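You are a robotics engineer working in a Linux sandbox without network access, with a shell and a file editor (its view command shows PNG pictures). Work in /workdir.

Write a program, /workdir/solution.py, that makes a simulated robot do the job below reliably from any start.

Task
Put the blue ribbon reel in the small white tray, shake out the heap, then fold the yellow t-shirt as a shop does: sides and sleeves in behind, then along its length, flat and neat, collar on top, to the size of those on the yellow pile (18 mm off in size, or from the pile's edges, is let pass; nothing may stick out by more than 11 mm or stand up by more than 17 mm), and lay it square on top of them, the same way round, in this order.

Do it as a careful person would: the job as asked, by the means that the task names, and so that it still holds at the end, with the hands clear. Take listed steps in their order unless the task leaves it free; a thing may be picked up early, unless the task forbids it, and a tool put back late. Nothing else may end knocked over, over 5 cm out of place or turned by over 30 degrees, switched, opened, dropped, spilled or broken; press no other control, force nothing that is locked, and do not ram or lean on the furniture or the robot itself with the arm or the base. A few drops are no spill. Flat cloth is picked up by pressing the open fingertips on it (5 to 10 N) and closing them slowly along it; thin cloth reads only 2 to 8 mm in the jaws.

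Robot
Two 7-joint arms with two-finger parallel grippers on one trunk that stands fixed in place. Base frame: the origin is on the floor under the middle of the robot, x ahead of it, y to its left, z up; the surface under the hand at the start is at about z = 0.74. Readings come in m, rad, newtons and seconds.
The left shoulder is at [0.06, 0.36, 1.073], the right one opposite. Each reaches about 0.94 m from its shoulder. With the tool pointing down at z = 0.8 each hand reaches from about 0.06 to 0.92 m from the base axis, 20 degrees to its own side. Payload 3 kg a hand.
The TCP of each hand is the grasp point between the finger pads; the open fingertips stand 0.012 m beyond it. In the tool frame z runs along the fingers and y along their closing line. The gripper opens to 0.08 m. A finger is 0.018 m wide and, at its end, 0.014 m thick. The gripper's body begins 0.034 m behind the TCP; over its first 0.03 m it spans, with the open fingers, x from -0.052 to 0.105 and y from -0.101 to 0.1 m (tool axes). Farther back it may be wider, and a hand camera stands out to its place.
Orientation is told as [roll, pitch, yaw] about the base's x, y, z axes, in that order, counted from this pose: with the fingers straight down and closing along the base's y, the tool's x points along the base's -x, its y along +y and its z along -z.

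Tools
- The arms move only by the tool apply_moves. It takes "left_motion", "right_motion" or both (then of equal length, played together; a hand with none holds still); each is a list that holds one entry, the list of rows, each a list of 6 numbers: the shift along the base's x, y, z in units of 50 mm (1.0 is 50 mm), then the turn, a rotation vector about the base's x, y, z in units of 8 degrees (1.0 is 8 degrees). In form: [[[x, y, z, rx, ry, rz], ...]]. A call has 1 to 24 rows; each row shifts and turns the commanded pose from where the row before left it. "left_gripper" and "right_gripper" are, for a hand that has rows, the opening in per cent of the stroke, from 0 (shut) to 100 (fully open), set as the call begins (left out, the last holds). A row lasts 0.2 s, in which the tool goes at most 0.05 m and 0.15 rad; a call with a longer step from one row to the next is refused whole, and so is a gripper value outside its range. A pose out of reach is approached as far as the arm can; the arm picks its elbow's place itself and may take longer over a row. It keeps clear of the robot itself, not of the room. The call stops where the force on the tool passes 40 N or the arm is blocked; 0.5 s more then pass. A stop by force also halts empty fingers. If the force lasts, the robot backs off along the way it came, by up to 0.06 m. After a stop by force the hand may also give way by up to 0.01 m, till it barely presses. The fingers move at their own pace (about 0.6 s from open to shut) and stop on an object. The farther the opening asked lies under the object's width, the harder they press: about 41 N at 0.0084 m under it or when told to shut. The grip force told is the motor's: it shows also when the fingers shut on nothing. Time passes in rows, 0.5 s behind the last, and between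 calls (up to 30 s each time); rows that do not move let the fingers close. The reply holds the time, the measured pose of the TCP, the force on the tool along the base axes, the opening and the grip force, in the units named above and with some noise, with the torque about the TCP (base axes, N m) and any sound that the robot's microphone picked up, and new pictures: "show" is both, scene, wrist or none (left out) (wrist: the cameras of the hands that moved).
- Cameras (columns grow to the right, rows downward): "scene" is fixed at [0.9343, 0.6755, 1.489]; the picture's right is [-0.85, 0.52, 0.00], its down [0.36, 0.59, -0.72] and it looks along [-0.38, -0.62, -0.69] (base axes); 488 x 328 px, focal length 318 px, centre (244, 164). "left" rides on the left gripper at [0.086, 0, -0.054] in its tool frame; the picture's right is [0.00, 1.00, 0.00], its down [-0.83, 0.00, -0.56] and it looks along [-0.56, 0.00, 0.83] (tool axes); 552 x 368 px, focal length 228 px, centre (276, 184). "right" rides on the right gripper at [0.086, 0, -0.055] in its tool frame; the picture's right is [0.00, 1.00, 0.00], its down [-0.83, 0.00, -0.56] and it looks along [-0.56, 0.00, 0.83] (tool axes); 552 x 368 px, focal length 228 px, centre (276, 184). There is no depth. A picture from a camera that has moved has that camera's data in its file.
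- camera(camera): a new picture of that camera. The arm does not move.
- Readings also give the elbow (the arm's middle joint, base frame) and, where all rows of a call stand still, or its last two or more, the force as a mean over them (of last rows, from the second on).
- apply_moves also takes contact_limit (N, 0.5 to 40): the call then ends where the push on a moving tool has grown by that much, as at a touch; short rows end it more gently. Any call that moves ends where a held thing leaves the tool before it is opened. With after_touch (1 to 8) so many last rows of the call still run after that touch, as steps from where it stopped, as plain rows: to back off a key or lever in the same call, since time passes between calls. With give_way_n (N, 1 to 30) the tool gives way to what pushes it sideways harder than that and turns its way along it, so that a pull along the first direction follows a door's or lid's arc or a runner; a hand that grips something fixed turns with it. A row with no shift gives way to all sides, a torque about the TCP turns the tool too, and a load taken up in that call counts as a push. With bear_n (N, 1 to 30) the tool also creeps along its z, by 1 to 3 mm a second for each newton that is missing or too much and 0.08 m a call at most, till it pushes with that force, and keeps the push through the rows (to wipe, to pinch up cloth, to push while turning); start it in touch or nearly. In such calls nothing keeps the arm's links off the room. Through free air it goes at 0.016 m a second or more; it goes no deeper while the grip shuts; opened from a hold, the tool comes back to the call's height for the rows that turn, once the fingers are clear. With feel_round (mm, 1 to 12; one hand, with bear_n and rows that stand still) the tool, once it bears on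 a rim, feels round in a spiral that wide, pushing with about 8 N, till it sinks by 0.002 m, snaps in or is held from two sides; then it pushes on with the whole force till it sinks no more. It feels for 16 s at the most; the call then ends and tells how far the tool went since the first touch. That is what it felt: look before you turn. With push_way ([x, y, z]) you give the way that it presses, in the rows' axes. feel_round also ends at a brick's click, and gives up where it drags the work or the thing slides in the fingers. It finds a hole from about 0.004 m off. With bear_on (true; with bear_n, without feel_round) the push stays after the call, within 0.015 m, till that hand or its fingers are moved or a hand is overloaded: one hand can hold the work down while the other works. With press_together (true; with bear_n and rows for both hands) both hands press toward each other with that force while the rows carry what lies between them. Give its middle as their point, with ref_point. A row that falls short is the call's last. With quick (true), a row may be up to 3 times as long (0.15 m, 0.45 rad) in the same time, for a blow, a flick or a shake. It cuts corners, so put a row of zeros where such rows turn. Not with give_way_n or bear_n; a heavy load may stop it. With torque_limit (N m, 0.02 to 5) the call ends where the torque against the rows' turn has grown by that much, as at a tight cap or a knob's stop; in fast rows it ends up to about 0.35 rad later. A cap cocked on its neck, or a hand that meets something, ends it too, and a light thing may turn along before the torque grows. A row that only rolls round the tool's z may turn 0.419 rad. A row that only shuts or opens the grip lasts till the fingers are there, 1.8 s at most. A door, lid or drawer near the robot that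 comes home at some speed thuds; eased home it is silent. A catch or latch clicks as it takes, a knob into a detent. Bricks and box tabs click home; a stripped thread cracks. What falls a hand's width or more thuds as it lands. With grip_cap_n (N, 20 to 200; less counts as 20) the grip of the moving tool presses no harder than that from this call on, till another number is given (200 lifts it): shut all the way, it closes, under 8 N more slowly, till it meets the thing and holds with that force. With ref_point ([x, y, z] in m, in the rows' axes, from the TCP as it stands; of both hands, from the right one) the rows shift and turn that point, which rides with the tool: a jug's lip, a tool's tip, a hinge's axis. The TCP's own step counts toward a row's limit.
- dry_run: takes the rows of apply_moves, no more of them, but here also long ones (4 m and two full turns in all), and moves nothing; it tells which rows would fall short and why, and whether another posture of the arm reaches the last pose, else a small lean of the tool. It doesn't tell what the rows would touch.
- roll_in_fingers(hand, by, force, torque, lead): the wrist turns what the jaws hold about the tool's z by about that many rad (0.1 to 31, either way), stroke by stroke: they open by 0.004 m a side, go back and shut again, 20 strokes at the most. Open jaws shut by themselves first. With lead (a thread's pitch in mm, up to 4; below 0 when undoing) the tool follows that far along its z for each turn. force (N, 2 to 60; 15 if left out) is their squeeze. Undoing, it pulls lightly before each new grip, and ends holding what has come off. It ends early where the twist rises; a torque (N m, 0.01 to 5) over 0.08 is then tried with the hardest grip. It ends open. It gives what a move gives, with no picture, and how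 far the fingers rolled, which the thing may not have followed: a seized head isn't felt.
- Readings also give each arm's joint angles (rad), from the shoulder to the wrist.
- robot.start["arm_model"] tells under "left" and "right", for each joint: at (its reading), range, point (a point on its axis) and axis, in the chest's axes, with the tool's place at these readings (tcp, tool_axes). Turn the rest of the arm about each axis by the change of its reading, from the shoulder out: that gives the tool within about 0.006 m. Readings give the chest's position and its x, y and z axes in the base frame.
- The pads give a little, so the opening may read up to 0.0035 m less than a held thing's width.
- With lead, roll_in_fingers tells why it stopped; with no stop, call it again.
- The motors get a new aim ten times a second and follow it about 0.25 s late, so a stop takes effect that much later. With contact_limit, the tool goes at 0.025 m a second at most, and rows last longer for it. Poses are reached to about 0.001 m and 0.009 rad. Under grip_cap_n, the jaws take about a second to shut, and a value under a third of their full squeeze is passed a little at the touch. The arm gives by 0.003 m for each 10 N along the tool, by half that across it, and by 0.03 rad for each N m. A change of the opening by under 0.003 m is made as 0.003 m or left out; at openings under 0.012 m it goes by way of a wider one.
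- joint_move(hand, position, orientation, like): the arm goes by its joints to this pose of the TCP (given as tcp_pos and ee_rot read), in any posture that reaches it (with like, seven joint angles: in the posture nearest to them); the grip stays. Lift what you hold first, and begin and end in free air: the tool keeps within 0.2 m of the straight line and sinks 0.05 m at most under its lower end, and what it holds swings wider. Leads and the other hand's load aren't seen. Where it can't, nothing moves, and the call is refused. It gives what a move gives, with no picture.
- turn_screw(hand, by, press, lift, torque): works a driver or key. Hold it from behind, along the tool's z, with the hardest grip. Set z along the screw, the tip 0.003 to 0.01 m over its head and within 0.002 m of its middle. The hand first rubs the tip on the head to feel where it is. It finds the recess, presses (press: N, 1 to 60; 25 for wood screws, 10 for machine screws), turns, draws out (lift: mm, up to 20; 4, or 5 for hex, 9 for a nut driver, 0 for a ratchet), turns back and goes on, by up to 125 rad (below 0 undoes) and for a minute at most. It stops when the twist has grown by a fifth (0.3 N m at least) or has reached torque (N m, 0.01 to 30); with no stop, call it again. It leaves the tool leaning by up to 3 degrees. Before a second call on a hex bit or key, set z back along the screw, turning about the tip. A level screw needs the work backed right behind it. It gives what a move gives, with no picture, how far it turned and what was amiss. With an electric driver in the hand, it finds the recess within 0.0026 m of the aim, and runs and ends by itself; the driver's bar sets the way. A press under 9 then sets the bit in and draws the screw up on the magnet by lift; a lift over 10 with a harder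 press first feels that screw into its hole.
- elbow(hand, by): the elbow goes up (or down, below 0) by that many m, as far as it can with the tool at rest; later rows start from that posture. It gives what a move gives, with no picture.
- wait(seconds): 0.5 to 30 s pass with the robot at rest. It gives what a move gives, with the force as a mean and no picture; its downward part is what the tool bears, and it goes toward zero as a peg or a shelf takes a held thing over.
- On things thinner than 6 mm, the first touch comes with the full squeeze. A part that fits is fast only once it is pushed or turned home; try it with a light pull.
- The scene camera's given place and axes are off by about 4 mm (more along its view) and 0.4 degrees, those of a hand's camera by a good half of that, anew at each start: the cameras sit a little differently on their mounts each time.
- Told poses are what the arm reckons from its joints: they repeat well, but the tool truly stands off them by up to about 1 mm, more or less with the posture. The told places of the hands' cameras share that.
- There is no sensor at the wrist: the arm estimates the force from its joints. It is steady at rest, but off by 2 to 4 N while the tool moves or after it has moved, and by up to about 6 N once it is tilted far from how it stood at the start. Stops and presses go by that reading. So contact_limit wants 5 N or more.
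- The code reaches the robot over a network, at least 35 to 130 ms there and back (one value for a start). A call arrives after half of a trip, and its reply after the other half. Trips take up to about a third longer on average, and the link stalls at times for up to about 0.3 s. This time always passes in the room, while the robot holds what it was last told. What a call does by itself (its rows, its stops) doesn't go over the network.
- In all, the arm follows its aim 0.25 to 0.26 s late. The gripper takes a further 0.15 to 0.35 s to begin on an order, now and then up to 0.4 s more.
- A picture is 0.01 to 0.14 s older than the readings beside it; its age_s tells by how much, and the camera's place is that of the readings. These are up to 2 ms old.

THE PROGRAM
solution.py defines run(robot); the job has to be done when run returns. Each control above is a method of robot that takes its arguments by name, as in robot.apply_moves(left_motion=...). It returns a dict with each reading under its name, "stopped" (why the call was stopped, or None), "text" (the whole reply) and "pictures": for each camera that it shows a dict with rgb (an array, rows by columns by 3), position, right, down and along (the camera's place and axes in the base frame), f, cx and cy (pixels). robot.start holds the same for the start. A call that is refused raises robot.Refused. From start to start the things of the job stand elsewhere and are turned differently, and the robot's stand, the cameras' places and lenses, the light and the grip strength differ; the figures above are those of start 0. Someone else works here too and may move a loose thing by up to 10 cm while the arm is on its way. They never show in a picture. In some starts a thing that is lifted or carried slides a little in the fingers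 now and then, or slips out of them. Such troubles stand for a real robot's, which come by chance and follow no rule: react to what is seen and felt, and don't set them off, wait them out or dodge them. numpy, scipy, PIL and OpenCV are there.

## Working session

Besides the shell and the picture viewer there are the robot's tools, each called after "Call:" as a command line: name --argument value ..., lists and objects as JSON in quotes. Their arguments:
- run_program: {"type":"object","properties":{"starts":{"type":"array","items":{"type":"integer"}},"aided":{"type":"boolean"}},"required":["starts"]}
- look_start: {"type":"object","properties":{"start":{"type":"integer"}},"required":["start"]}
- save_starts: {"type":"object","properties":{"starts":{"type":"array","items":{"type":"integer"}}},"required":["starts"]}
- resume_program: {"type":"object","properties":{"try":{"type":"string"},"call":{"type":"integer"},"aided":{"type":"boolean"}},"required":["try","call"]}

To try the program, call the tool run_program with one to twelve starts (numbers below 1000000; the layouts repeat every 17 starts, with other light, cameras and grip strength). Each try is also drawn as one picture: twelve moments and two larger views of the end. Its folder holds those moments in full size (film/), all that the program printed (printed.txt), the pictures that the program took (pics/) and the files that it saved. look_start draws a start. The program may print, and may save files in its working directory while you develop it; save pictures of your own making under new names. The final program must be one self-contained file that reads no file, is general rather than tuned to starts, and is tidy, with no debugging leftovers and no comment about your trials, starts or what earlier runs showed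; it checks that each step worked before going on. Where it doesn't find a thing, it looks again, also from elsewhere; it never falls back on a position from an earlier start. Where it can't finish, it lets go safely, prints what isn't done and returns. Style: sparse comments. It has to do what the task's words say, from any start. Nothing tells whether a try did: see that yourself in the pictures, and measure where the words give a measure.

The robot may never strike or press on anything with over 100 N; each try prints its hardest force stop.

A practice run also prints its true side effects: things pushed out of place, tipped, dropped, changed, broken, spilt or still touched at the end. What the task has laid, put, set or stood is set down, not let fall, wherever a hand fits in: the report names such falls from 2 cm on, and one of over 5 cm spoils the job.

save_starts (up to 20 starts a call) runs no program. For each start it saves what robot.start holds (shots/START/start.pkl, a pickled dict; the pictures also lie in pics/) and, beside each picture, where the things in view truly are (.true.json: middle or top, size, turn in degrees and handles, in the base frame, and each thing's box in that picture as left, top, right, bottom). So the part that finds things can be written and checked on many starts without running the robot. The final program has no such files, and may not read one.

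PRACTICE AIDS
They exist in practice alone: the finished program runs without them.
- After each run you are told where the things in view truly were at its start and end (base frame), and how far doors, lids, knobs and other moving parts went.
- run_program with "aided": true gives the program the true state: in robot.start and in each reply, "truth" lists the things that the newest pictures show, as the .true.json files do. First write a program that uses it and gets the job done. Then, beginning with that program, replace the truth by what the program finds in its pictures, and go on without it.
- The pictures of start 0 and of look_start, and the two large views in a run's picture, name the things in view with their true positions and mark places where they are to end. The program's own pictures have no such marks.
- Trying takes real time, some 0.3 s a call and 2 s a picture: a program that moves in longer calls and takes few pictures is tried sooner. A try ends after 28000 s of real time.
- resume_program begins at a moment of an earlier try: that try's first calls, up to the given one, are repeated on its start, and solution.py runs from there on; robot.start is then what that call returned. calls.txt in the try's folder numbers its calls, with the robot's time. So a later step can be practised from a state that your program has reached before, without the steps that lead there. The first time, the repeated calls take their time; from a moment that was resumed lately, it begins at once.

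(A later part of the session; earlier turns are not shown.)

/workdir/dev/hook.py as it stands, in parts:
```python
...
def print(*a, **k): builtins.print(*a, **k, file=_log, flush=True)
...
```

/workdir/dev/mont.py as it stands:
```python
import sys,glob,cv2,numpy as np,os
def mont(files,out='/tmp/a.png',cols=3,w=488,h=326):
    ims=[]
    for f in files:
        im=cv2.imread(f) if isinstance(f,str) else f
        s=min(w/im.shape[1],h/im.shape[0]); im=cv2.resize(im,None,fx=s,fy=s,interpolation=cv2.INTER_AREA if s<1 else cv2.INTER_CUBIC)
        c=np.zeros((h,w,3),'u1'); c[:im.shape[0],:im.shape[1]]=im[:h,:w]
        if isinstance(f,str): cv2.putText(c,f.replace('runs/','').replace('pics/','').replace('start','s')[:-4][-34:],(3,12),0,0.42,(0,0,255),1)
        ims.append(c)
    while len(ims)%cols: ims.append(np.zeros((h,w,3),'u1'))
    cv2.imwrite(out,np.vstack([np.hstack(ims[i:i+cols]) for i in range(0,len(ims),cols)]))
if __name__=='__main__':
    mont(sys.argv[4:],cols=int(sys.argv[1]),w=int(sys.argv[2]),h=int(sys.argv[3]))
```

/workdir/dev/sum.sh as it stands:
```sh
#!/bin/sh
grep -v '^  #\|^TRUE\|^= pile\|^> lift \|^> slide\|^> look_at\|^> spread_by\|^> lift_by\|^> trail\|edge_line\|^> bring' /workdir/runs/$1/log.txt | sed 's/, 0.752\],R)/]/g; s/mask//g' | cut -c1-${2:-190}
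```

Call:
run_program --starts '[2,0,1,3,8,10,15,9]' --aided true

```text
start 2: the program ran to its end; ended at 5 s after 5 calls; force stops 0; side effects: none; picture: runs/050_start2/film.png
truly, at the start (base frame, m): blue ribbon reel middle [0.41, 0.139, 0.8], turned -88.0 degrees; small white tray top [0.651, -0.435, 0.744], turned -114.0 degrees; yellow t-shirt middle [0.602, 0.465, 0.775], its own corners (two of the hem, then the upper outer ends) [[0.661, 0.49, 0.741], [0.611, 0.443, 0.741], [0.497, 0.475, 0.742], [0.577, 0.504, 0.741]], the middle of its top edge [0.586, 0.486, 0.817], 17% lying open; folded yellow t-shirt middle [0.476, 0.141, 0.779], turned -87.0 degrees; folded yellow t-shirt middle [0.485, 0.145, 0.758], turned -89.0 degrees; grey pile mat middle [0.48, 0.142, 0.744], turned -88.0 degrees
truly, at the end (base frame, m): blue ribbon reel middle [0.41, 0.139, 0.8], turned -88.0 degrees; yellow t-shirt middle [0.602, 0.465, 0.775], its own corners (two of the hem, then the upper outer ends) [[0.661, 0.49, 0.741], [0.611, 0.443, 0.741], [0.497, 0.475, 0.742], [0.577, 0.504, 0.741]], the middle of its top edge [0.586, 0.486, 0.817], 17% lying open

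start 0: the program ran to its end; ended at 5 s after 5 calls; force stops 0; side effects: none; picture: runs/050_start0/film.png
truly, at the start (base frame, m): blue ribbon reel middle [0.455, 0.069, 0.8], turned -93.0 degrees; small white tray top [0.671, -0.472, 0.744], turned -53.0 degrees; yellow t-shirt middle [0.749, 0.419, 0.775], its own corners (two of the hem, then the upper outer ends) [[0.81, 0.44, 0.741], [0.756, 0.396, 0.741], [0.645, 0.437, 0.742], [0.727, 0.46, 0.741]], the middle of its top edge [0.734, 0.441, 0.817], 17% lying open; folded yellow t-shirt middle [0.521, 0.065, 0.779], turned -93.0 degrees; folded yellow t-shirt middle [0.527, 0.064, 0.758], turned -94.0 degrees; grey pile mat middle [0.525, 0.065, 0.744], turned -93.0 degrees; small white tray middle [0.671, -0.472, 0.75], turned -53.0 degrees
truly, at the end (base frame, m): blue ribbon reel middle [0.455, 0.069, 0.8], turned -93.0 degrees; small white tray top [0.671, -0.472, 0.744], turned -53.0 degrees; yellow t-shirt middle [0.749, 0.419, 0.775], its own corners (two of the hem, then the upper outer ends) [[0.81, 0.44, 0.741], [0.756, 0.396, 0.741], [0.645, 0.437, 0.742], [0.727, 0.46, 0.741]], the middle of its top edge [0.734, 0.441, 0.817], 17% lying open

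start 1: the program ran to its end; ended at 5 s after 5 calls; force stops 0; side effects: none; picture: runs/050_start1/film.png
truly, at the start (base frame, m): blue ribbon reel middle [0.514, 0.015, 0.8], turned -76.0 degrees; small white tray top [0.73, -0.496, 0.744], turned -74.0 degrees; yellow t-shirt middle [0.808, 0.372, 0.775], its own corners (two of the hem, then the upper outer ends) [[0.869, 0.394, 0.741], [0.816, 0.349, 0.741], [0.704, 0.387, 0.742], [0.785, 0.412, 0.741]], the middle of its top edge [0.793, 0.394, 0.817], 17% lying open; folded yellow t-shirt middle [0.578, 0.032, 0.779], turned -75.0 degrees; folded yellow t-shirt middle [0.586, 0.041, 0.758], turned -76.0 degrees; grey pile mat middle [0.582, 0.033, 0.744], turned -76.0 degrees
truly, at the end (base frame, m): blue ribbon reel middle [0.514, 0.015, 0.8], turned -76.0 degrees; small white tray top [0.73, -0.496, 0.744], turned -74.0 degrees; yellow t-shirt middle [0.808, 0.372, 0.775], its own corners (two of the hem, then the upper outer ends) [[0.869, 0.394, 0.741], [0.816, 0.349, 0.741], [0.704, 0.387, 0.742], [0.785, 0.412, 0.741]], the middle of its top edge [0.793, 0.394, 0.817], 17% lying open

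start 3: the program ran to its end; ended at 5 s after 5 calls; force stops 0; side effects: none; picture: runs/050_start3/film.png
truly, at the start (base frame, m): blue ribbon reel middle [0.402, -0.228, 0.8], turned -72.0 degrees; small white tray top [0.639, -0.71, 0.744], turned -63.0 degrees; yellow t-shirt middle [0.707, 0.171, 0.775], its own corners (two of the hem, then the upper outer ends) [[0.768, 0.194, 0.741], [0.715, 0.148, 0.741], [0.603, 0.185, 0.742], [0.684, 0.211, 0.741]], the middle of its top edge [0.692, 0.193, 0.817], 17% lying open; folded yellow t-shirt middle [0.465, -0.207, 0.779], turned -71.0 degrees; folded yellow t-shirt middle [0.472, -0.199, 0.758], turned -73.0 degrees; grey pile mat middle [0.468, -0.206, 0.744], turned -72.0 degrees; small white tray middle [0.639, -0.71, 0.75], turned -63.0 degrees
truly, at the end (base frame, m): blue ribbon reel middle [0.402, -0.228, 0.8], turned -72.0 degrees; small white tray top [0.639, -0.71, 0.744], turned -63.0 degrees; yellow t-shirt middle [0.707, 0.171, 0.775], its own corners (two of the hem, then the upper outer ends) [[0.768, 0.194, 0.741], [0.715, 0.148, 0.741], [0.603, 0.185, 0.742], [0.684, 0.211, 0.741]], the middle of its top edge [0.692, 0.193, 0.817], 17% lying open; folded yellow t-shirt middle [0.465, -0.207, 0.779], turned -71.0 degrees

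start 8: the program ran to its end; ended at 5 s after 5 calls; force stops 0; side effects: none; picture: runs/050_start8/film.png
truly, at the start (base frame, m): blue ribbon reel middle [0.399, 0.192, 0.8], turned -99.0 degrees; small white tray top [0.64, -0.453, 0.744], turned -75.0 degrees; yellow t-shirt middle [0.701, 0.466, 0.775], its own corners (two of the hem, then the upper outer ends) [[0.761, 0.49, 0.741], [0.71, 0.444, 0.741], [0.597, 0.479, 0.742], [0.677, 0.506, 0.741]], the middle of its top edge [0.685, 0.487, 0.817], 17% lying open; folded yellow t-shirt middle [0.465, 0.182, 0.779], turned -98.0 degrees; folded yellow t-shirt middle [0.471, 0.176, 0.758], turned -100.0 degrees; grey pile mat middle [0.469, 0.182, 0.744], turned -99.0 degrees
truly, at the end (base frame, m): blue ribbon reel middle [0.399, 0.192, 0.8], turned -99.0 degrees; small white tray top [0.64, -0.453, 0.744], turned -75.0 degrees; yellow t-shirt middle [0.701, 0.466, 0.775], its own corners (two of the hem, then the upper outer ends) [[0.761, 0.49, 0.741], [0.71, 0.444, 0.741], [0.597, 0.479, 0.742], [0.677, 0.506, 0.741]], the middle of its top edge [0.685, 0.487, 0.817], 17% lying open; folded yellow t-shirt middle [0.465, 0.182, 0.779], turned -98.0 degrees

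start 10: the program ran to its end; ended at 5 s after 5 calls; force stops 0; side effects: none; picture: runs/050_start10/film.png
truly, at the start (base frame, m): blue ribbon reel middle [0.557, 0.052, 0.8], turned -113.0 degrees; small white tray top [0.715, -0.567, 0.744], turned -56.0 degrees; yellow t-shirt middle [0.794, 0.329, 0.775], its own corners (two of the hem, then the upper outer ends) [[0.854, 0.355, 0.741], [0.804, 0.307, 0.741], [0.69, 0.338, 0.742], [0.769, 0.368, 0.741]], the middle of its top edge [0.778, 0.35, 0.817], 17% lying open; folded yellow t-shirt middle [0.618, 0.026, 0.779], turned -112.0 degrees; folded yellow t-shirt middle [0.624, 0.027, 0.758], turned -114.0 degrees; grey pile mat middle [0.621, 0.025, 0.744], turned -113.0 degrees
truly, at the end (base frame, m): blue ribbon reel middle [0.557, 0.052, 0.8], turned -113.0 degrees; small white tray top [0.715, -0.567, 0.744], turned -56.0 degrees; yellow t-shirt middle [0.794, 0.329, 0.775], its own corners (two of the hem, then the upper outer ends) [[0.854, 0.355, 0.741], [0.804, 0.307, 0.741], [0.69, 0.338, 0.742], [0.769, 0.368, 0.741]], the middle of its top edge [0.778, 0.35, 0.817], 17% lying open

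start 15: the program ran to its end; ended at 5 s after 5 calls; force stops 0; side effects: none; picture: runs/050_start15/film.png
truly, at the start (base frame, m): blue ribbon reel middle [0.511, -0.152, 0.8], turned -91.0 degrees; small white tray top [0.725, -0.792, 0.744], turned -70.0 degrees; yellow t-shirt middle [0.806, 0.17, 0.775], its own corners (two of the hem, then the upper outer ends) [[0.865, 0.197, 0.741], [0.816, 0.148, 0.741], [0.702, 0.177, 0.742], [0.78, 0.208, 0.741]], the middle of its top edge [0.789, 0.19, 0.817], 17% lying open; folded yellow t-shirt middle [0.577, -0.153, 0.779], turned -90.0 degrees; folded yellow t-shirt middle [0.583, -0.151, 0.758], turned -91.0 degrees; grey pile mat middle [0.581, -0.152, 0.744], turned -91.0 degrees
truly, at the end (base frame, m): blue ribbon reel middle [0.511, -0.152, 0.8], turned -91.0 degrees; small white tray top [0.725, -0.792, 0.744], turned -70.0 degrees; yellow t-shirt middle [0.806, 0.17, 0.775], its own corners (two of the hem, then the upper outer ends) [[0.865, 0.197, 0.741], [0.816, 0.148, 0.741], [0.702, 0.177, 0.742], [0.78, 0.208, 0.741]], the middle of its top edge [0.789, 0.19, 0.817], 17% lying open; folded yellow t-shirt middle [0.577, -0.153, 0.779], turned -90.0 degrees

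start 9: the program ran to its end; ended at 7 s after 5 calls; force stops 0; side effects: none; picture: runs/050_start9/film.png
truly, at the start (base frame, m): blue ribbon reel middle [0.393, 0.111, 0.8], turned -94.0 degrees; small white tray top [0.628, -0.473, 0.744], turned -113.0 degrees; yellow t-shirt middle [0.504, -0.203, 0.776], its own corners (two of the hem, then the upper outer ends) [[0.431, -0.199, 0.743], [0.516, -0.181, 0.76], [0.52, -0.304, 0.741], [0.45, -0.126, 0.741]], the middle of its top edge [0.597, -0.251, 0.742], 17% lying open; folded yellow t-shirt middle [0.459, 0.105, 0.779], turned -94.0 degrees; grey pile mat middle [0.463, 0.105, 0.744], turned -94.0 degrees; small white tray middle [0.628, -0.473, 0.75], turned -113.0 degrees; blue linen napkin middle [0.627, -0.76, 0.76], its own corners [[0.615, -0.762, 0.741], [0.555, -0.816, 0.741], [0.644, -0.792, 0.787], [0.743, -0.737, 0.741]], 16% lying open
truly, at the end (base frame, m): blue ribbon reel middle [0.393, 0.111, 0.8], turned -94.0 degrees; small white tray top [0.628, -0.473, 0.744], turned -113.0 degrees
```

```bash
cd /workdir; ls runs/050_start2/pics; cat runs/050_start2/log.txt | cut -c1-250; python3 dev/mont.py 4 480 320 $(for s in 2 0 1 3 8 10 15 9; do ls runs/050_start$s/pics/00[1-9]_*.png; done); ls /tmp/*.png | head -3
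```

```text
000_left.json
000_left.png
000_right.json
000_right.png
000_scene.json
000_scene.png
004_left.json
004_left.png
006_right.json
006_right.png
  #1 t=1.1 wait {'seconds': 0.5}
  #2 t=2.8  l [0.501, 0.299, 1.15] [0, 0, 0] F[2.1, 2.2, 1.4] g0.0800 r [0.5, -0.3, 1.15] [0, 0, 0] F[-2.2, 0.3, -1.5] g0.0800  
  #3 t=5.0  l [0.551, 0.3, 1.201] [0, -55, 0] F[-1.5, 0.6, -2.0] g0.0800 r [0.551, -0.3, 1.201] [0, -55, 0] F[-0.6, 0.2, 1.4] g0.0800  
/tmp/a.png
/tmp/b.png
/tmp/m0.png
```

View /tmp/a.png

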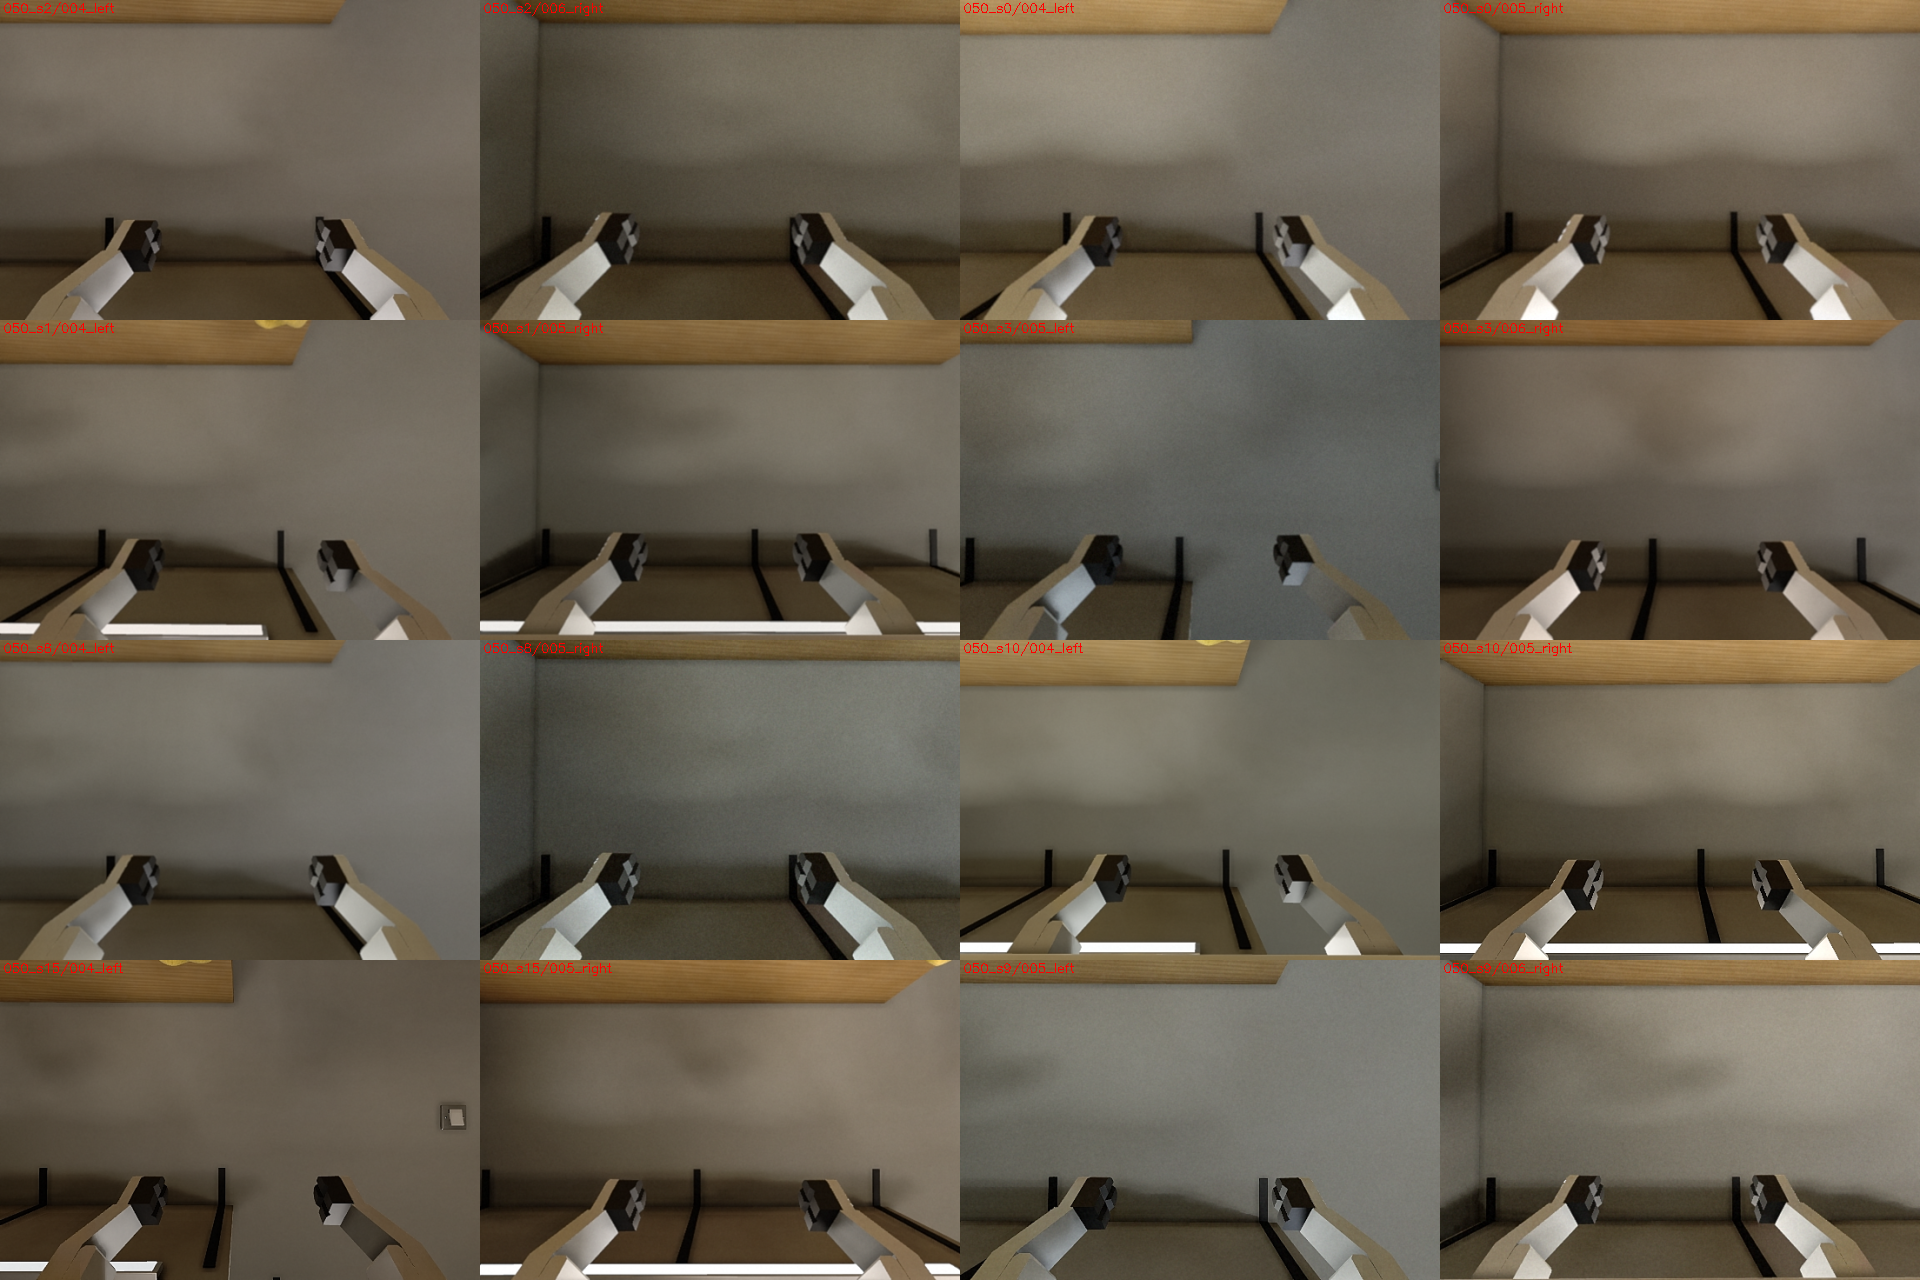

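```bash
cd /workdir; python3 - <<'E'
import cv2, numpy as np, glob
ims=[cv2.resize(cv2.imread(glob.glob(p)[0]),None,fx=1.7,fy=1.7,interpolation=cv2.INTER_CUBIC) for p in ('runs/050_start10/pics/00[1-9]_left.png','runs/050_start10/pics/00[1-9]_right.png','runs/050_start15/pics/00[1-9]_left.png','runs/050_start1/pics/00[1-9]_left.png')]
ims=[(255*(i/255.)**0.6).astype('u1') for i in ims]
cv2.imwrite('/tmp/a.png',np.vstack([np.hstack(ims[:2]),np.hstack(ims[2:])]))
print(ims[0].shape)
E
cat runs/050_start10/pics/00[1-9]_left.json; echo; cat runs/050_start10/pics/00[1-9]_right.json; echo; cat runs/050_start10/pics/*.true.json 2>/dev/null | head -c 1500
```

```text
(626, 938, 3)
{"position": [0.4557, 0.2995, 1.1632], "right": [-0.0016, 1.0, 0.0023], "down": [0.0209, -0.0023, 0.9998], "along": [0.9998, 0.0016, -0.0209], "f": 227.6, "cx": 276.0, "cy": 184.0, "age_s": 0.043}
{"position": [0.4554, -0.2996, 1.1618], "right": [0.0049, 1.0, 0.0049], "down": [0.0172, -0.005, 0.9998], "along": [0.9998, -0.0048, -0.0172], "f": 227.6, "cx": 276.0, "cy": 184.0, "age_s": 0.025}
```

View /tmp/a.png

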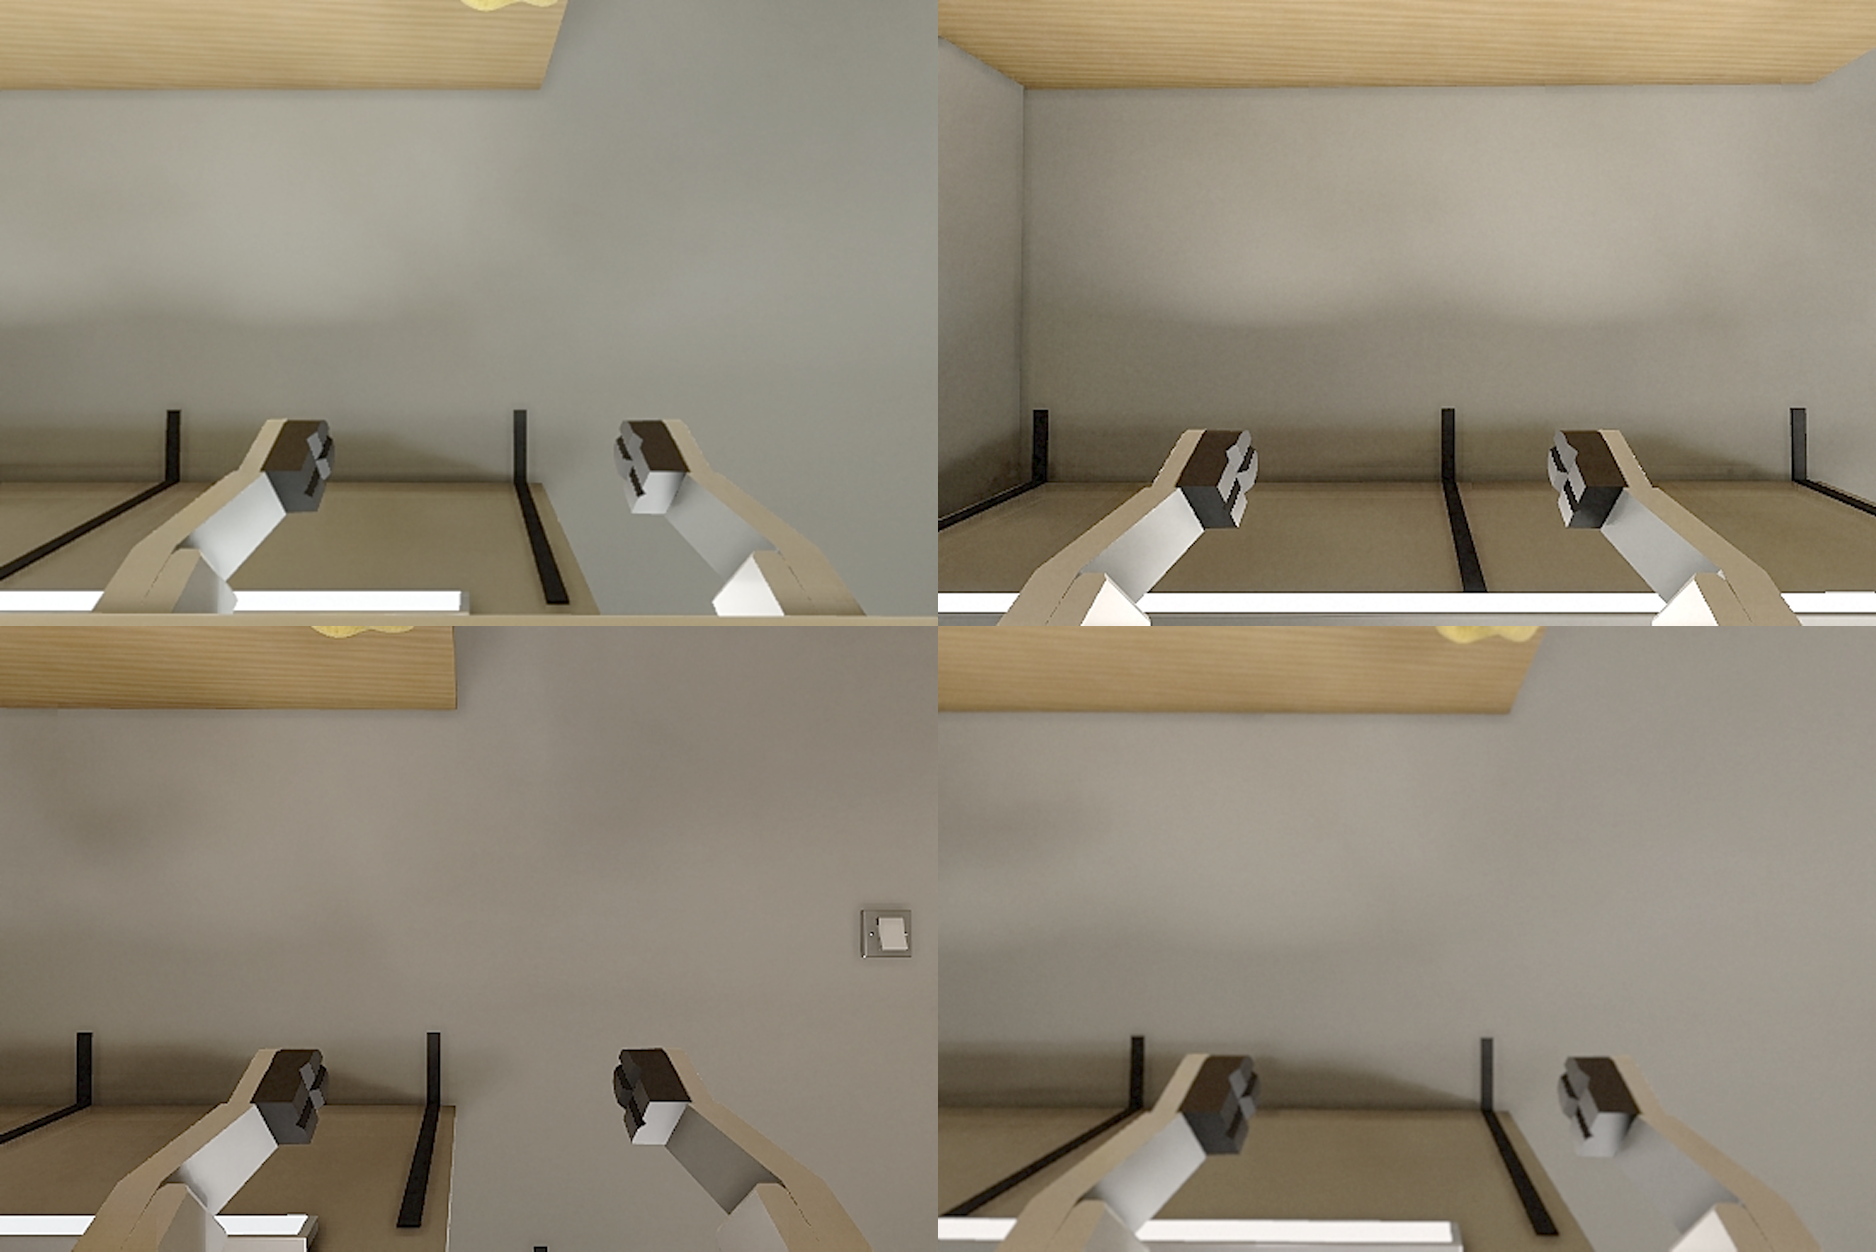

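```bash
cd /workdir; python3 - <<'E'
import json, numpy as np, glob
def ray(p,u,v):
    c=json.load(open(glob.glob(p)[0])); u/=1.7; v/=1.7
    return np.array(c['position']), np.array(c['along'])+np.array(c['right'])*(u-c['cx'])/c['f']+np.array(c['down'])*(v-c['cy'])/c['f']
def hit(r,ax,val):
    o,d=r; return np.round(o+d*(val-o[ax])/d[ax],3)
L='runs/050_start10/pics/00[1-9]_left.json'; R='runs/050_start10/pics/00[1-9]_right.json'
w=hit(ray(L,541,90),2,0.74); print('table corner',w)
w2=hit(ray(R,1025-938,87),2,0.74); print('right corner',w2)
wx=w[0]
s=hit(ray(L,541,483),0,wx); print('shelf at wall',s)
print('bracket low',hit(ray(L,520,410),0,wx), hit(ray(L,173,410),0,wx))
print('shelf front',hit(ray(L,600,616),2,s[2]))
print('bracket front',hit(ray(L,558,603),2,s[2]-0.004))
print('lamp',hit(ray(L,462,591),2,s[2]-0.012),hit(ray(L,462,611),2,s[2]-0.012), hit(ray(L,470,614),2,s[2]))
L='runs/050_start15/pics/00[1-9]_left.json'
w=hit(ray(L,456,709-626),2,0.74); print('table corner',w)
s=hit(ray(L,456,1106-626),0,w[0]); print('shelf at wall',s)
print('lamp',hit(ray(L,308,1216-626),2,s[2]-0.012),hit(ray(L,308,1235-626),2,s[2]-0.012))
E
```

```text
table corner [1.157 0.433 0.74 ]
right corner [ 1.142 -0.989  0.74 ]
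shelf at wall [1.157 0.429 1.455]
bracket low [1.157 0.392 1.324] [ 1.157 -0.233  1.322]
shelf front [0.844 0.429 1.455]
bracket front [0.856 0.39  1.451]
lamp [0.863 0.292 1.443] [0.835 0.292 1.443] [0.847 0.3   1.455]
table corner [1.145 0.279 0.74 ]
shelf at wall [1.145 0.282 1.449]
lamp [0.851 0.141 1.437] [0.825 0.151 1.437]
```

```bash
cd /workdir; for d in runs/049_* runs/050_*; do echo $d $(stat -c '%y' $d/solution.py | cut -c12-19) $(stat -c '%y' $d/pics/000_scene.png | cut -c12-19) $(stat -c '%y' $d/log.txt | cut -c12-19) $(stat -c '%y' $d/film.png | cut -c12-19); done; for s in 34 40 44; do echo == $s; sh dev/sum.sh 049_start$s | cut -c1-260 | grep -v "^= pile\|^> look\|^> slide" | head -150; done
```

```text
runs/049_start34 23:44:52 00:00:00 00:35:25 00:00:00
runs/049_start36 23:44:52 00:00:00 00:35:14 00:00:00
runs/049_start40 23:44:53 00:00:00 00:35:23 00:00:00
runs/049_start44 23:44:53 00:00:00 00:03:50 00:00:00
runs/050_start0 00:42:17 00:00:00 00:42:21 00:00:00
runs/050_start1 00:42:17 00:00:00 00:42:21 00:00:00
runs/050_start10 00:42:17 00:00:00 00:42:21 00:00:00
runs/050_start15 00:42:17 00:00:00 00:42:21 00:00:00
runs/050_start2 00:42:17 00:00:00 00:42:21 00:00:00
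runs/050_start3 00:42:34 00:00:00 00:42:37 00:00:00
runs/050_start8 00:42:17 00:00:00 00:42:21 00:00:00
runs/050_start9 00:42:33 00:00:00 00:42:37 00:00:00
== 34
> survey real 1
= seen_in [0.458, 0.07, 0.789]
= seen_in [0.458, 0.07, 0.789]
> pick [0.458, 0.07, 0.789] 0 real 6
= seen_in [0.456, 0.07, 0.789]
= seen_in [0.456, 0.07, 0.789]
> put 0 real 12
> make_room (0.040) real 29
> work_on (0.040) (0.000) real 59
= fit_shirt Lie([0.827, 0.287],72.4,m0.18,ov0.229)
> start_afresh (0.040) real 59
> work_on (0.070) (0.000) real 195
= fit_shirt Lie([0.574, 0.248],57.8,m0.23,ov0.390)
> spread {left:([0.758, 0.377],right:([0.557, -0.031]} 0.620 0.440 real 195
> work_on (0.129) (0.000) real 372
= fit_shirt Lie([0.715, 0.179],-0.8,m0.57,ov0.723)
= best_hold (0.095,True,({left:([0.518, 0.336],right:([0.491, 0.027]},0.311,0.460))
> spread {left:([0.518, 0.336],right:([0.491, 0.027]} 0.311 0.460 real 373
> work_on (0.162) (0.004) real 511
= fit_shirt Lie([0.614, 0.156],-179.9,m0.73,ov0.899)
= best_hold (0.539,False,({left:([0.405, 0.047],right:([0.831, 0.003]},0.432,0.390))
> spread {left:([0.405, 0.047],right:([0.831, 0.003]} 0.432 0.390 real 511
> work_on (0.148) (0.000) real 652
= fit_shirt Lie([0.626, 0.178],81.8,m0.61,ov0.809)
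> spread {left:([0.563, 0.393],right:([0.504, -0.034]} 0.423 0.370 real 652
> work_on (0.131) (0.000) real 758
= fit_shirt Lie([0.644, 0.158],88.1,m0.59,ov0.727)
> fold_near_side {left:([0.557, 0.365],right:([0.547, -0.06]} 0.423 real 758
> fold_far_side real 887
= fit_shirt Lie([0.484, 0.143],84.4,m0.96,ov0.963)
PROFILE half [99, 100, 101, 101, 102, 99, 100, 95] [167, 169, 170, 173, 175, 239, 246, 164] width [266, 269, 271, 274, 277, 338, 346, 259]
PROFILE strip [92, 98, 101, 102, 104, 101, 102, 99] [104, 101, 102, 102, 101, 99, 100, 104] width [196, 199, 203, 204, 205, 200, 202, 203]
= find_strip Box([0.486, 0.141],83.4,[0.493, 0.201])
> fold_onto_pile Box([0.486, 0.141],83.4,[0.493, 0.201]) real 963
> take_middle Box([0.485, 0.135],83.4,[0.493, 0.201]) real 976
GAPS 0.0068 0.0033
T patted own ( 100   25  62) (  91  -76  58) (  33   43  62) (  39  -47  58) neck ( 117   21  57) corners (-122  -95  58) (-116  109  64) (  85 -116  54) ( 106  113  53) top 0.82 real 1167
> check_packet real 1167
= packet_errors (0.010,0.016,0.022)
Folding the shirt again: the shirt does not lie square on the pile
> take_back real 1172
> set_down right [0.552, 0.15] real 1227
> work_on (0.041) (0.000) real 1281
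= fit_shirt Lie([0.401, 0.035],168.8,m0.21,ov0.228)
> start_afresh (0.041) real 1281
> work_on (0.062) (0.000) real 1374
= fit_shirt Lie([0.687, 0.155],132.8,m0.24,ov0.324)
> spread {left:([0.758, 0.39],right:([0.432, 0.077]} 0.620 0.440 real 1375
> work_on (0.103) (0.000) real 1469
= fit_shirt Lie([0.783, 0.154],56.6,m0.44,ov0.579)
= best_hold (0.494,True,({left:([0.652, 0.377],right:([0.575, 0.036]},0.343,0.440))
> spread {left:([0.652, 0.377],right:([0.575, 0.036]} 0.343 0.440 real 1469
> work_on (0.153) (0.003) real 1564
= fit_shirt Lie([0.625, 0.13],111.2,m0.54,ov0.851)
> fold_near_side {left:([0.462, 0.285],right:([0.594, -0.061]} 0.423 real 1564
Shaking the shirt out again: a move was stopped: stopped in row 4 (right hand): the held thing left the tool; the commanded pose is now the measured one
> let_go real 1595
> work_on (0.066) (0.000) real 1662
= fit_shirt Lie([0.729, 0.129],154.1,m0.33,ov0.366)
> start_afresh (0.066) real 1662
> work_on (0.062) (0.000) real 1749
= fit_shirt Lie([0.723, 0.134],149.1,m0.26,ov0.352)
> spread {left:([0.749, 0.379],right:([0.508, -0.01]} 0.620 0.440 real 1750
> work_on (0.103) (0.000) real 1856
= fit_shirt Lie([0.794, 0.164],69.5,m0.45,ov0.550)
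= best_hold (0.308,True,({left:([0.754, 0.384],right:([0.628, -0.002]},0.423,0.370))
> spread {left:([0.754, 0.384],right:([0.628, -0.002]} 0.423 0.370 real 1856
> work_on (0.137) (0.001) real 1953
= fit_shirt Lie([0.63, 0.146],91.8,m0.61,ov0.751)
> fold_near_side {left:([0.531, 0.34],right:([0.543, -0.083]} 0.423 real 1953
> fold_far_side real 2034
= fit_shirt Lie([0.489, 0.151],82.6,m0.92,ov0.949)
PROFILE half [102, 100, 99, 98, 97, 99, 101, 102] [168, 169, 170, 170, 173, 240, 248, 161] width [270, 269, 269, 268, 270, 339, 349, 263]
PROFILE strip [104, 104, 103, 103, 101, 102, 104, 105] [101, 101, 101, 98, 97, 98, 100, 103] width [205, 205, 204, 201, 198, 200, 204, 208]
= find_strip Box([0.493, 0.142],82.6,[0.497, 0.2])
> fold_onto_pile Box([0.493, 0.142],82.6,[0.497, 0.2]) real 2117
> take_middle Box([0.492, 0.136],82.6,[0.497, 0.2]) real 2128
GAPS 0.0057 0.004
T patted own ( 101   56  52) (  99  -66  58) (  36   46  64) (  45  -38  57) neck ( 118   21  48) corners (-116  -95  53) (-121  101  68) ( 112  -91  72) ( 102  122  53) top 0.818 real 2330
> check_packet real 2330
= packet_errors (0.014,0.011,0.019)
Folding the shirt again: the shirt does not lie square on the pile
> take_back real 2336
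Taking the shirt back again: a pinch came up empty
> let_go real 2369
> set_down right [0.552, 0.15] real 2469
> work_on (0.030) (0.000) real 2524
= fit_shirt Lie([0.694, -0.0],-64.1,m0.16,ov0.168)
> start_afresh (0.030) real 2524
> work_on (0.073) (0.001) real 2616
= fit_shirt Lie([0.511, 0.268],-36.6,m0.26,ov0.397)
> spread {left:([0.738, 0.383],right:([0.46, 0.011]} 0.620 0.440 real 2616
> work_on (0.094) (0.003) real 2738
= fit_shirt Lie([0.781, 0.221],58.8,m0.31,ov0.530)
> spread {left:([0.59, 0.088],right:([0.812, -0.076]} 0.620 0.440 real 2738
> work_on (0.149) (0.004) real 2904
= fit_shirt Lie([0.592, 0.145],-174.7,m0.60,ov0.842)
= best_hold (0.250,False,({left:([0.415, 0.063],right:([0.806, 0.022]},0.432,0.390))
> spread {left:([0.415, 0.063],right:([0.806, 0.022]} 0.432 0.390 real 2905
Traceback (most recent call last):
  File "solution.py", line 1413, in fold_shirt
    shirt.fold_and_stack(heap)
    ~~~~~~~~~~~~~~~~~~~~^^^^^^
  File "solution.py", line 1388, in fold_and_stack
    strip = self.shake_out_and_fold_sides()
  File "solution.py", line 1269, in shake_out_and_fold_sides
    , flower = self.bench.look_at_shirt(self.zone)
                   ~~~~~~~~~~~~~~~~~~~~~~~~^^^^^^^^^^^
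  File "solution.py", line 739, in look_at_shirt
    pictures = self.views(*place)
  File "solution.py", line 1492, in _views2
    r = _views(self, *a, **k)
  File "solution.py", line 668, in views
    pictures = [arms.picture(hand) for hand in HANDS]
                ~~~~~~~~~~~~^^^^^^
  File "solution.py", line 191, in picture
    return self.robot.camera(camera=camera)["pictures"][camera]
           ~~~~~~~~~~~~~~~~~^^^^^^^^^^^^^^^
  File "solution.py", line 1439, in call
    if time.time() - _T0 > LIMIT[0] and name == 'camera': raise RuntimeError('dev time limit')
                                                          ^^^^^^^^^^^^^^^^^^^^^^^^^^^^^^^^^^^^
RuntimeError: dev time limit

During handling of the above exception, another exception occurred:

Traceback (most recent call last):
  File "solution.py", line 1519, in run
    try: _run(Spy(robot))
         ~~~~^^^^^^^^^^^^
  File "solution.py", line 1425, in run
    attempt(lambda: fold_shirt(bench), "the shirt does not lie folded on the pile")
    ~~~~~~~^^^^^^^^^^^^^^^^^^^^^^^^^^^^^^^^^^^^^^^^^^^^^^^^^^^^^^^^^^^^^^^^^^^^^^^^
  File "solution.py", line 1401, in attempt
    step()
    ~~~~^^
  File "solution.py", line 1425, in <lambda>
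    attempt(lambda: fold_shirt(bench), "the shirt does not lie folded on the pile")
                    ~~~~~~~~~~^^^^^^^
  File "solution.py", line 1418, in fold_shirt
    attempt(mat.bring_home, "the pile is not back in its place")
    ~~~~~~~^^^^^^^^^^^^^^^^^^^^^^^^^^^^^^^^^^^^^^^^^^^^^^^^^^^^^
  File "solution.py", line 1401, in attempt
    step()
    ~~~~^^
  File "solution.py", line 990, in bring_home
    self.bench.look_at_pile(self.bench.mat)
    ~~~~~~~~~~~~~~~~~~~~~~~^^^^^^^^^^^^^^^^
  File "solution.py", line 1481, in g
    r = f(*a, **k)
  File "solution.py", line 707, in look_at_pile
== 40
> survey real 1
= seen_in [0.468, 0.22, 0.789]
= seen_in [0.466, 0.222, 0.789]
> pick [0.468, 0.22, 0.789] 0 real 6
= seen_in [0.466, 0.222, 0.789]
= seen_in [0.466, 0.222, 0.789]
> put 0 real 12
> make_room (0.032) real 30
Trying the mat again: a move was stopped: stopped in row 2 (left hand): the held thing left the tool; the commanded pose is now the measured one
> work_on (0.032) (0.000) real 69
= fit_shirt Lie([0.686, 0.66],-10.0,m0.16,ov0.188)
> start_afresh (0.032) real 69
> work_on (0.066) (0.000) real 210
= fit_shirt Lie([0.574, 0.243],50.6,m0.21,ov0.376)
> spread {left:([0.756, 0.379],right:([0.549, -0.023]} 0.620 0.440 real 210
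> work_on (0.126) (0.000) real 363
= fit_shirt Lie([0.723, 0.174],-0.8,m0.57,ov0.699)
= best_hold (0.096,True,({left:([0.519, 0.329],right:([0.501, 0.021]},0.311,0.460))
> spread {left:([0.519, 0.329],right:([0.501, 0.021]} 0.311 0.460 real 363
> work_on (0.155) (0.004) real 482
= fit_shirt Lie([0.608, 0.165],177.7,m0.60,ov0.879)
= best_hold (0.445,False,({left:([0.404, 0.065],right:([0.801, 0.063]},0.423,0.370))
> spread {left:([0.404, 0.065],right:([0.801, 0.063]} 0.423 0.370 real 482
> work_on (0.124) (0.000) real 616
= fit_shirt Lie([0.638, 0.156],91.3,m0.46,ov0.694)
> spread {left:([0.541, 0.355],right:([0.553, -0.036]} 0.423 0.370 real 616
> work_on (0.132) (0.000) real 759
= fit_shirt Lie([0.637, 0.147],90.4,m0.60,ov0.741)
> fold_near_side {left:([0.538, 0.347],right:([0.545, -0.075]} 0.423 real 759
> fold_far_side real 898
= fit_shirt Lie([0.485, 0.148],83.7,m0.91,ov0.956)
PROFILE half [104, 103, 101, 101, 99, 99, 101, 101] [171, 171, 172, 174, 175, 243, 260, 168] width [275, 274, 273, 275, 274, 342, 361, 269]
PROFILE strip [102, 101, 101, 101, 100, 100, 101, 99] [99, 100, 97, 97, 98, 98, 101, 102] width [201, 201, 198, 198, 198, 198, 202, 201]
= find_strip Box([0.487, 0.14],82.9,[0.49, 0.198])
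> fold_onto_pile Box([0.487, 0.14],82.9,[0.49, 0.198]) real 972
> take_middle Box([0.486, 0.134],82.9,[0.49, 0.198]) real 984
GAPS 0.0043 0.0022
Folding the shirt again: a move was stopped: stopped in row 4 (left hand): the arm was blocked (arm near the other arm); the commanded pose is now the measured one
> take_back real 1135
Taking the shirt back again: a pinch came up empty
> let_go real 1150
> set_down right [0.55, 0.15] real 1219
> work_on (0.028) (0.000) real 1275
= fit_shirt Lie([0.476, 0.277],-115.7,m0.18,ov0.156)
> start_afresh (0.028) real 1275
> work_on (0.062) (0.001) real 1380
= fit_shirt Lie([0.518, 0.278],-42.4,m0.26,ov0.343)
> spread {left:([0.758, 0.364],right:([0.434, 0.079]} 0.620 0.440 real 1381
> work_on (0.092) (0.000) real 1518
= fit_shirt Lie([0.778, 0.176],60.5,m0.25,ov0.518)
> spread {left:([0.577, 0.046],right:([0.797, -0.082]} 0.620 0.440 real 1518
> work_on (0.127) (0.003) real 1626
= fit_shirt Lie([0.566, 0.168],-176.3,m0.44,ov0.692)
= best_hold (1.256,True,({left:([0.348, 0.078],right:([0.791, 0.096]},0.423,0.370))
> start_afresh (0.127) real 1626
> work_on (0.045) (0.000) real 1720
= fit_shirt Lie([0.536, 0.342],-23.7,m0.25,ov0.250)
> start_afresh (0.045) real 1721
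> work_on (0.085) (0.000) real 1824
= fit_shirt Lie([0.678, 0.129],146.3,m0.36,ov0.461)
> spread {left:([0.76, 0.388],right:([0.472, -0.01]} 0.620 0.440 real 1824
> work_on (0.100) (0.000) real 1940
= fit_shirt Lie([0.782, 0.151],125.3,m0.39,ov0.522)
= best_hold (0.428,True,({left:([0.585, 0.261],right:([0.786, -0.115]},0.432,0.390))
> spread {left:([0.585, 0.261],right:([0.786, -0.115]} 0.432 0.390 real 1940
> work_on (0.073) (0.000) real 2036
= fit_shirt Lie([0.551, 0.19],95.0,m0.27,ov0.399)
> start_afresh (0.073) real 2036
> work_on (0.055) (0.000) real 2137
= fit_shirt Lie([0.714, 0.142],150.8,m0.21,ov0.318)
> spread {left:([0.739, 0.397],right:([0.502, -0.013]} 0.620 0.440 real 2137
> work_on (0.105) (0.001) real 2258
= fit_shirt Lie([0.766, 0.157],133.6,m0.48,ov0.570)
= best_hold (0.484,False,({left:([0.56, 0.233],right:([0.781, -0.125]},0.432,0.390))
> spread {left:([0.56, 0.233],right:([0.781, -0.125]} 0.432 0.390 real 2259
> work_on (0.126) (0.000) real 2346
= fit_shirt Lie([0.645, 0.199],88.8,m0.44,ov0.699)
> spread {left:([0.558, 0.397],right:([0.569, -0.021]} 0.423 0.370 real 2346
> work_on (0.121) (0.000) real 2424
= fit_shirt Lie([0.653, 0.16],88.5,m0.38,ov0.622)
= best_hold (0.309,False,({left:([0.545, 0.35],right:([0.567, -0.048]},0.423,0.370))
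> spread {left:([0.545, 0.35],right:([0.567, -0.048]} 0.423 0.370 real 2425
> work_on (0.086) (0.000) real 2511
= fit_shirt Lie([0.712, 0.166],102.7,m0.43,ov0.487)
= best_hold (0.063,True,({left:([0.57, 0.341],right:([0.604, -0.072]},0.432,0.390))
> spread {left:([0.57, 0.341],right:([0.604, -0.072]} 0.432 0.390 real 2512
> work_on (0.120) (0.000) real 2599
= fit_shirt Lie([0.632, 0.179],-133.1,m0.31,ov0.657)
> start_afresh (0.120) real 2599
> work_on (0.064) (0.000) real 2705
= fit_shirt Lie([0.48, 0.232],-25.9,m0.30,ov0.333)
> spread {left:([0.75, 0.377],right:([0.469, -0.021]} 0.620 0.440 real 2705
Shaking the shirt out again: a pinch came up empty
> let_go real 2720
> work_on (0.064) (0.000) real 2736
= fit_shirt Lie([0.479, 0.233],-26.9,m0.31,ov0.336)
> start_afresh (0.064) real 2736
> work_on (0.062) (0.000) real 2904
= fit_shirt Lie([0.477, 0.239],-120.9,m0.23,ov0.341)
> spread {left:([0.753, 0.379],right:([0.403, 0.032]} 0.620 0.440 real 2904
Traceback (most recent call last):
  File "solution.py", line 1413, in fold_shirt
    shirt.fold_and_stack(heap)
    ~~~~~~~~~~~~~~~~~~~~^^^^^^
  File "solution.py", line 1388, in fold_and_stack
    strip = self.shake_out_and_fold_sides()
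  File "solution.py", line 1269, in shake_out_and_fold_sides
    , flower = self.bench.look_at_shirt(self.zone)
                   ~~~~~~~~~~~~~~~~~~~~~~~~^^^^^^^^^^^
  File "solution.py", line 739, in look_at_shirt
    pictures = self.views(*place)
  File "solution.py", line 1492, in _views2
    r = _views(self, *a, **k)
  File "solution.py", line 668, in views
    pictures = [arms.picture(hand) for hand in HANDS]
                ~~~~~~~~~~~~^^^^^^
  File "solution.py", line 191, in picture
    return self.robot.camera(camera=camera)["pictures"][camera]
           ~~~~~~~~~~~~~~~~~^^^^^^^^^^^^^^^
  File "solution.py", line 1439, in call
    if time.time() - _T0 > LIMIT[0] and name == 'camera': raise RuntimeError('dev time limit')
                                                          ^^^^^^^^^^^^^^^^^^^^^^^^^^^^^^^^^^^^
RuntimeError: dev time limit

During handling of the above exception, another exception occurred:

Traceback (most recent call last):
  File "solution.py", line 1519, in run
    try: _run(Spy(robot))
         ~~~~^^^^^^^^^^^^
  File "solution.py", line 1425, in run
    attempt(lambda: fold_shirt(bench), "the shirt does not lie folded on the pile")
    ~~~~~~~^^^^^^^^^^^^^^^^^^^^^^^^^^^^^^^^^^^^^^^^^^^^^^^^^^^^^^^^^^^^^^^^^^^^^^^^
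  File "solution.py", line 1401, in attempt
    step()
    ~~~~^^
  File "solution.py", line 1425, in <lambda>
    attempt(lambda: fold_shirt(bench), "the shirt does not lie folded on the pile")
                    ~~~~~~~~~~^^^^^^^
  File "solution.py", line 1418, in fold_shirt
    attempt(mat.bring_home, "the pile is not back in its place")
    ~~~~~~~^^^^^^^^^^^^^^^^^^^^^^^^^^^^^^^^^^^^^^^^^^^^^^^^^^^^^
  File "solution.py", line 1401, in attempt
    step()
    ~~~~^^
  File "solution.py", line 990, in bring_home
    self.bench.look_at_pile(self.bench.mat)
    ~~~~~~~~~~~~~~~~~~~~~~~^^^^^^^^^^^^^^^^
  File "solution.py", line 1481, in g
    r = f(*a, **k)
== 44
> survey real 1
= seen_in [0.556, 0.052, 0.789]
= seen_in [0.56, 0.05, 0.789]
> pick [0.556, 0.052, 0.789] 0 real 6
= seen_in [0.56, 0.052, 0.789]
= seen_in [0.562, 0.056, 0.789]
> put 0 real 12
> make_room (0.038) real 28
> work_on (0.039) (0.000) real 64
= fit_shirt Lie([0.882, 0.195],75.8,m0.16,ov0.224)
> start_afresh (0.039) real 64
> work_on (0.068) (0.000) real 187
= fit_shirt Lie([0.527, 0.23],-34.7,m0.34,ov0.362)
> spread {left:([0.748, 0.362],right:([0.474, -0.004]} 0.620 0.440 real 187
> work_on (0.114) (0.002) real 362
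= fit_shirt Lie([0.817, 0.113],139.3,m0.49,ov0.602)
= best_hold (0.479,False,({left:([0.606, 0.174],right:([0.839, -0.161]},0.432,0.390))
> spread {left:([0.606, 0.174],right:([0.839, -0.161]} 0.432 0.390 real 362
> work_on (0.135) (0.000) real 517
= fit_shirt Lie([0.685, 0.161],84.0,m0.46,ov0.763)
= best_hold (0.538,True,({left:([0.607, 0.373],right:([0.567, -0.053]},0.423,0.370))
> spread {left:([0.607, 0.373],right:([0.567, -0.053]} 0.423 0.370 real 518
> work_on (0.143) (0.000) real 648
= fit_shirt Lie([0.649, 0.147],79.3,m0.66,ov0.796)
> fold_near_side {left:([0.59, 0.361],right:([0.514, -0.061]} 0.423 real 648
> fold_far_side real 751
= fit_shirt Lie([0.524, 0.146],82.5,m0.94,ov0.953)
PROFILE half [101, 101, 99, 99, 98, 98, 100, 101] [172, 169, 168, 170, 172, 241, 258, 176] width [273, 270, 267, 269, 270, 339, 358, 277]
PROFILE strip [105, 106, 105, 103, 102, 103, 105, 104] [102, 99, 101, 101, 101, 100, 102, 105] width [207, 205, 206, 204, 203, 203, 207, 209]
= find_strip Box([0.53, 0.142],82.3,[0.491, 0.203])
> fold_onto_pile Box([0.53, 0.142],82.3,[0.491, 0.203]) real 824
> take_middle Box([0.529, 0.136],82.3,[0.491, 0.203]) real 839
GAPS 0.0061 0.0036
T patted own (  93   43  57) (  88  -60  58) (  43   45  63) (  35  -28  55) neck ( 118   12  48) corners (-120 -104  62) (-120  106  58) ( 115  -94  70) ( 104  115  56) top 0.816 real 1033
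> check_packet real 1033
= packet_errors (0.017,0.015,0.015)
```

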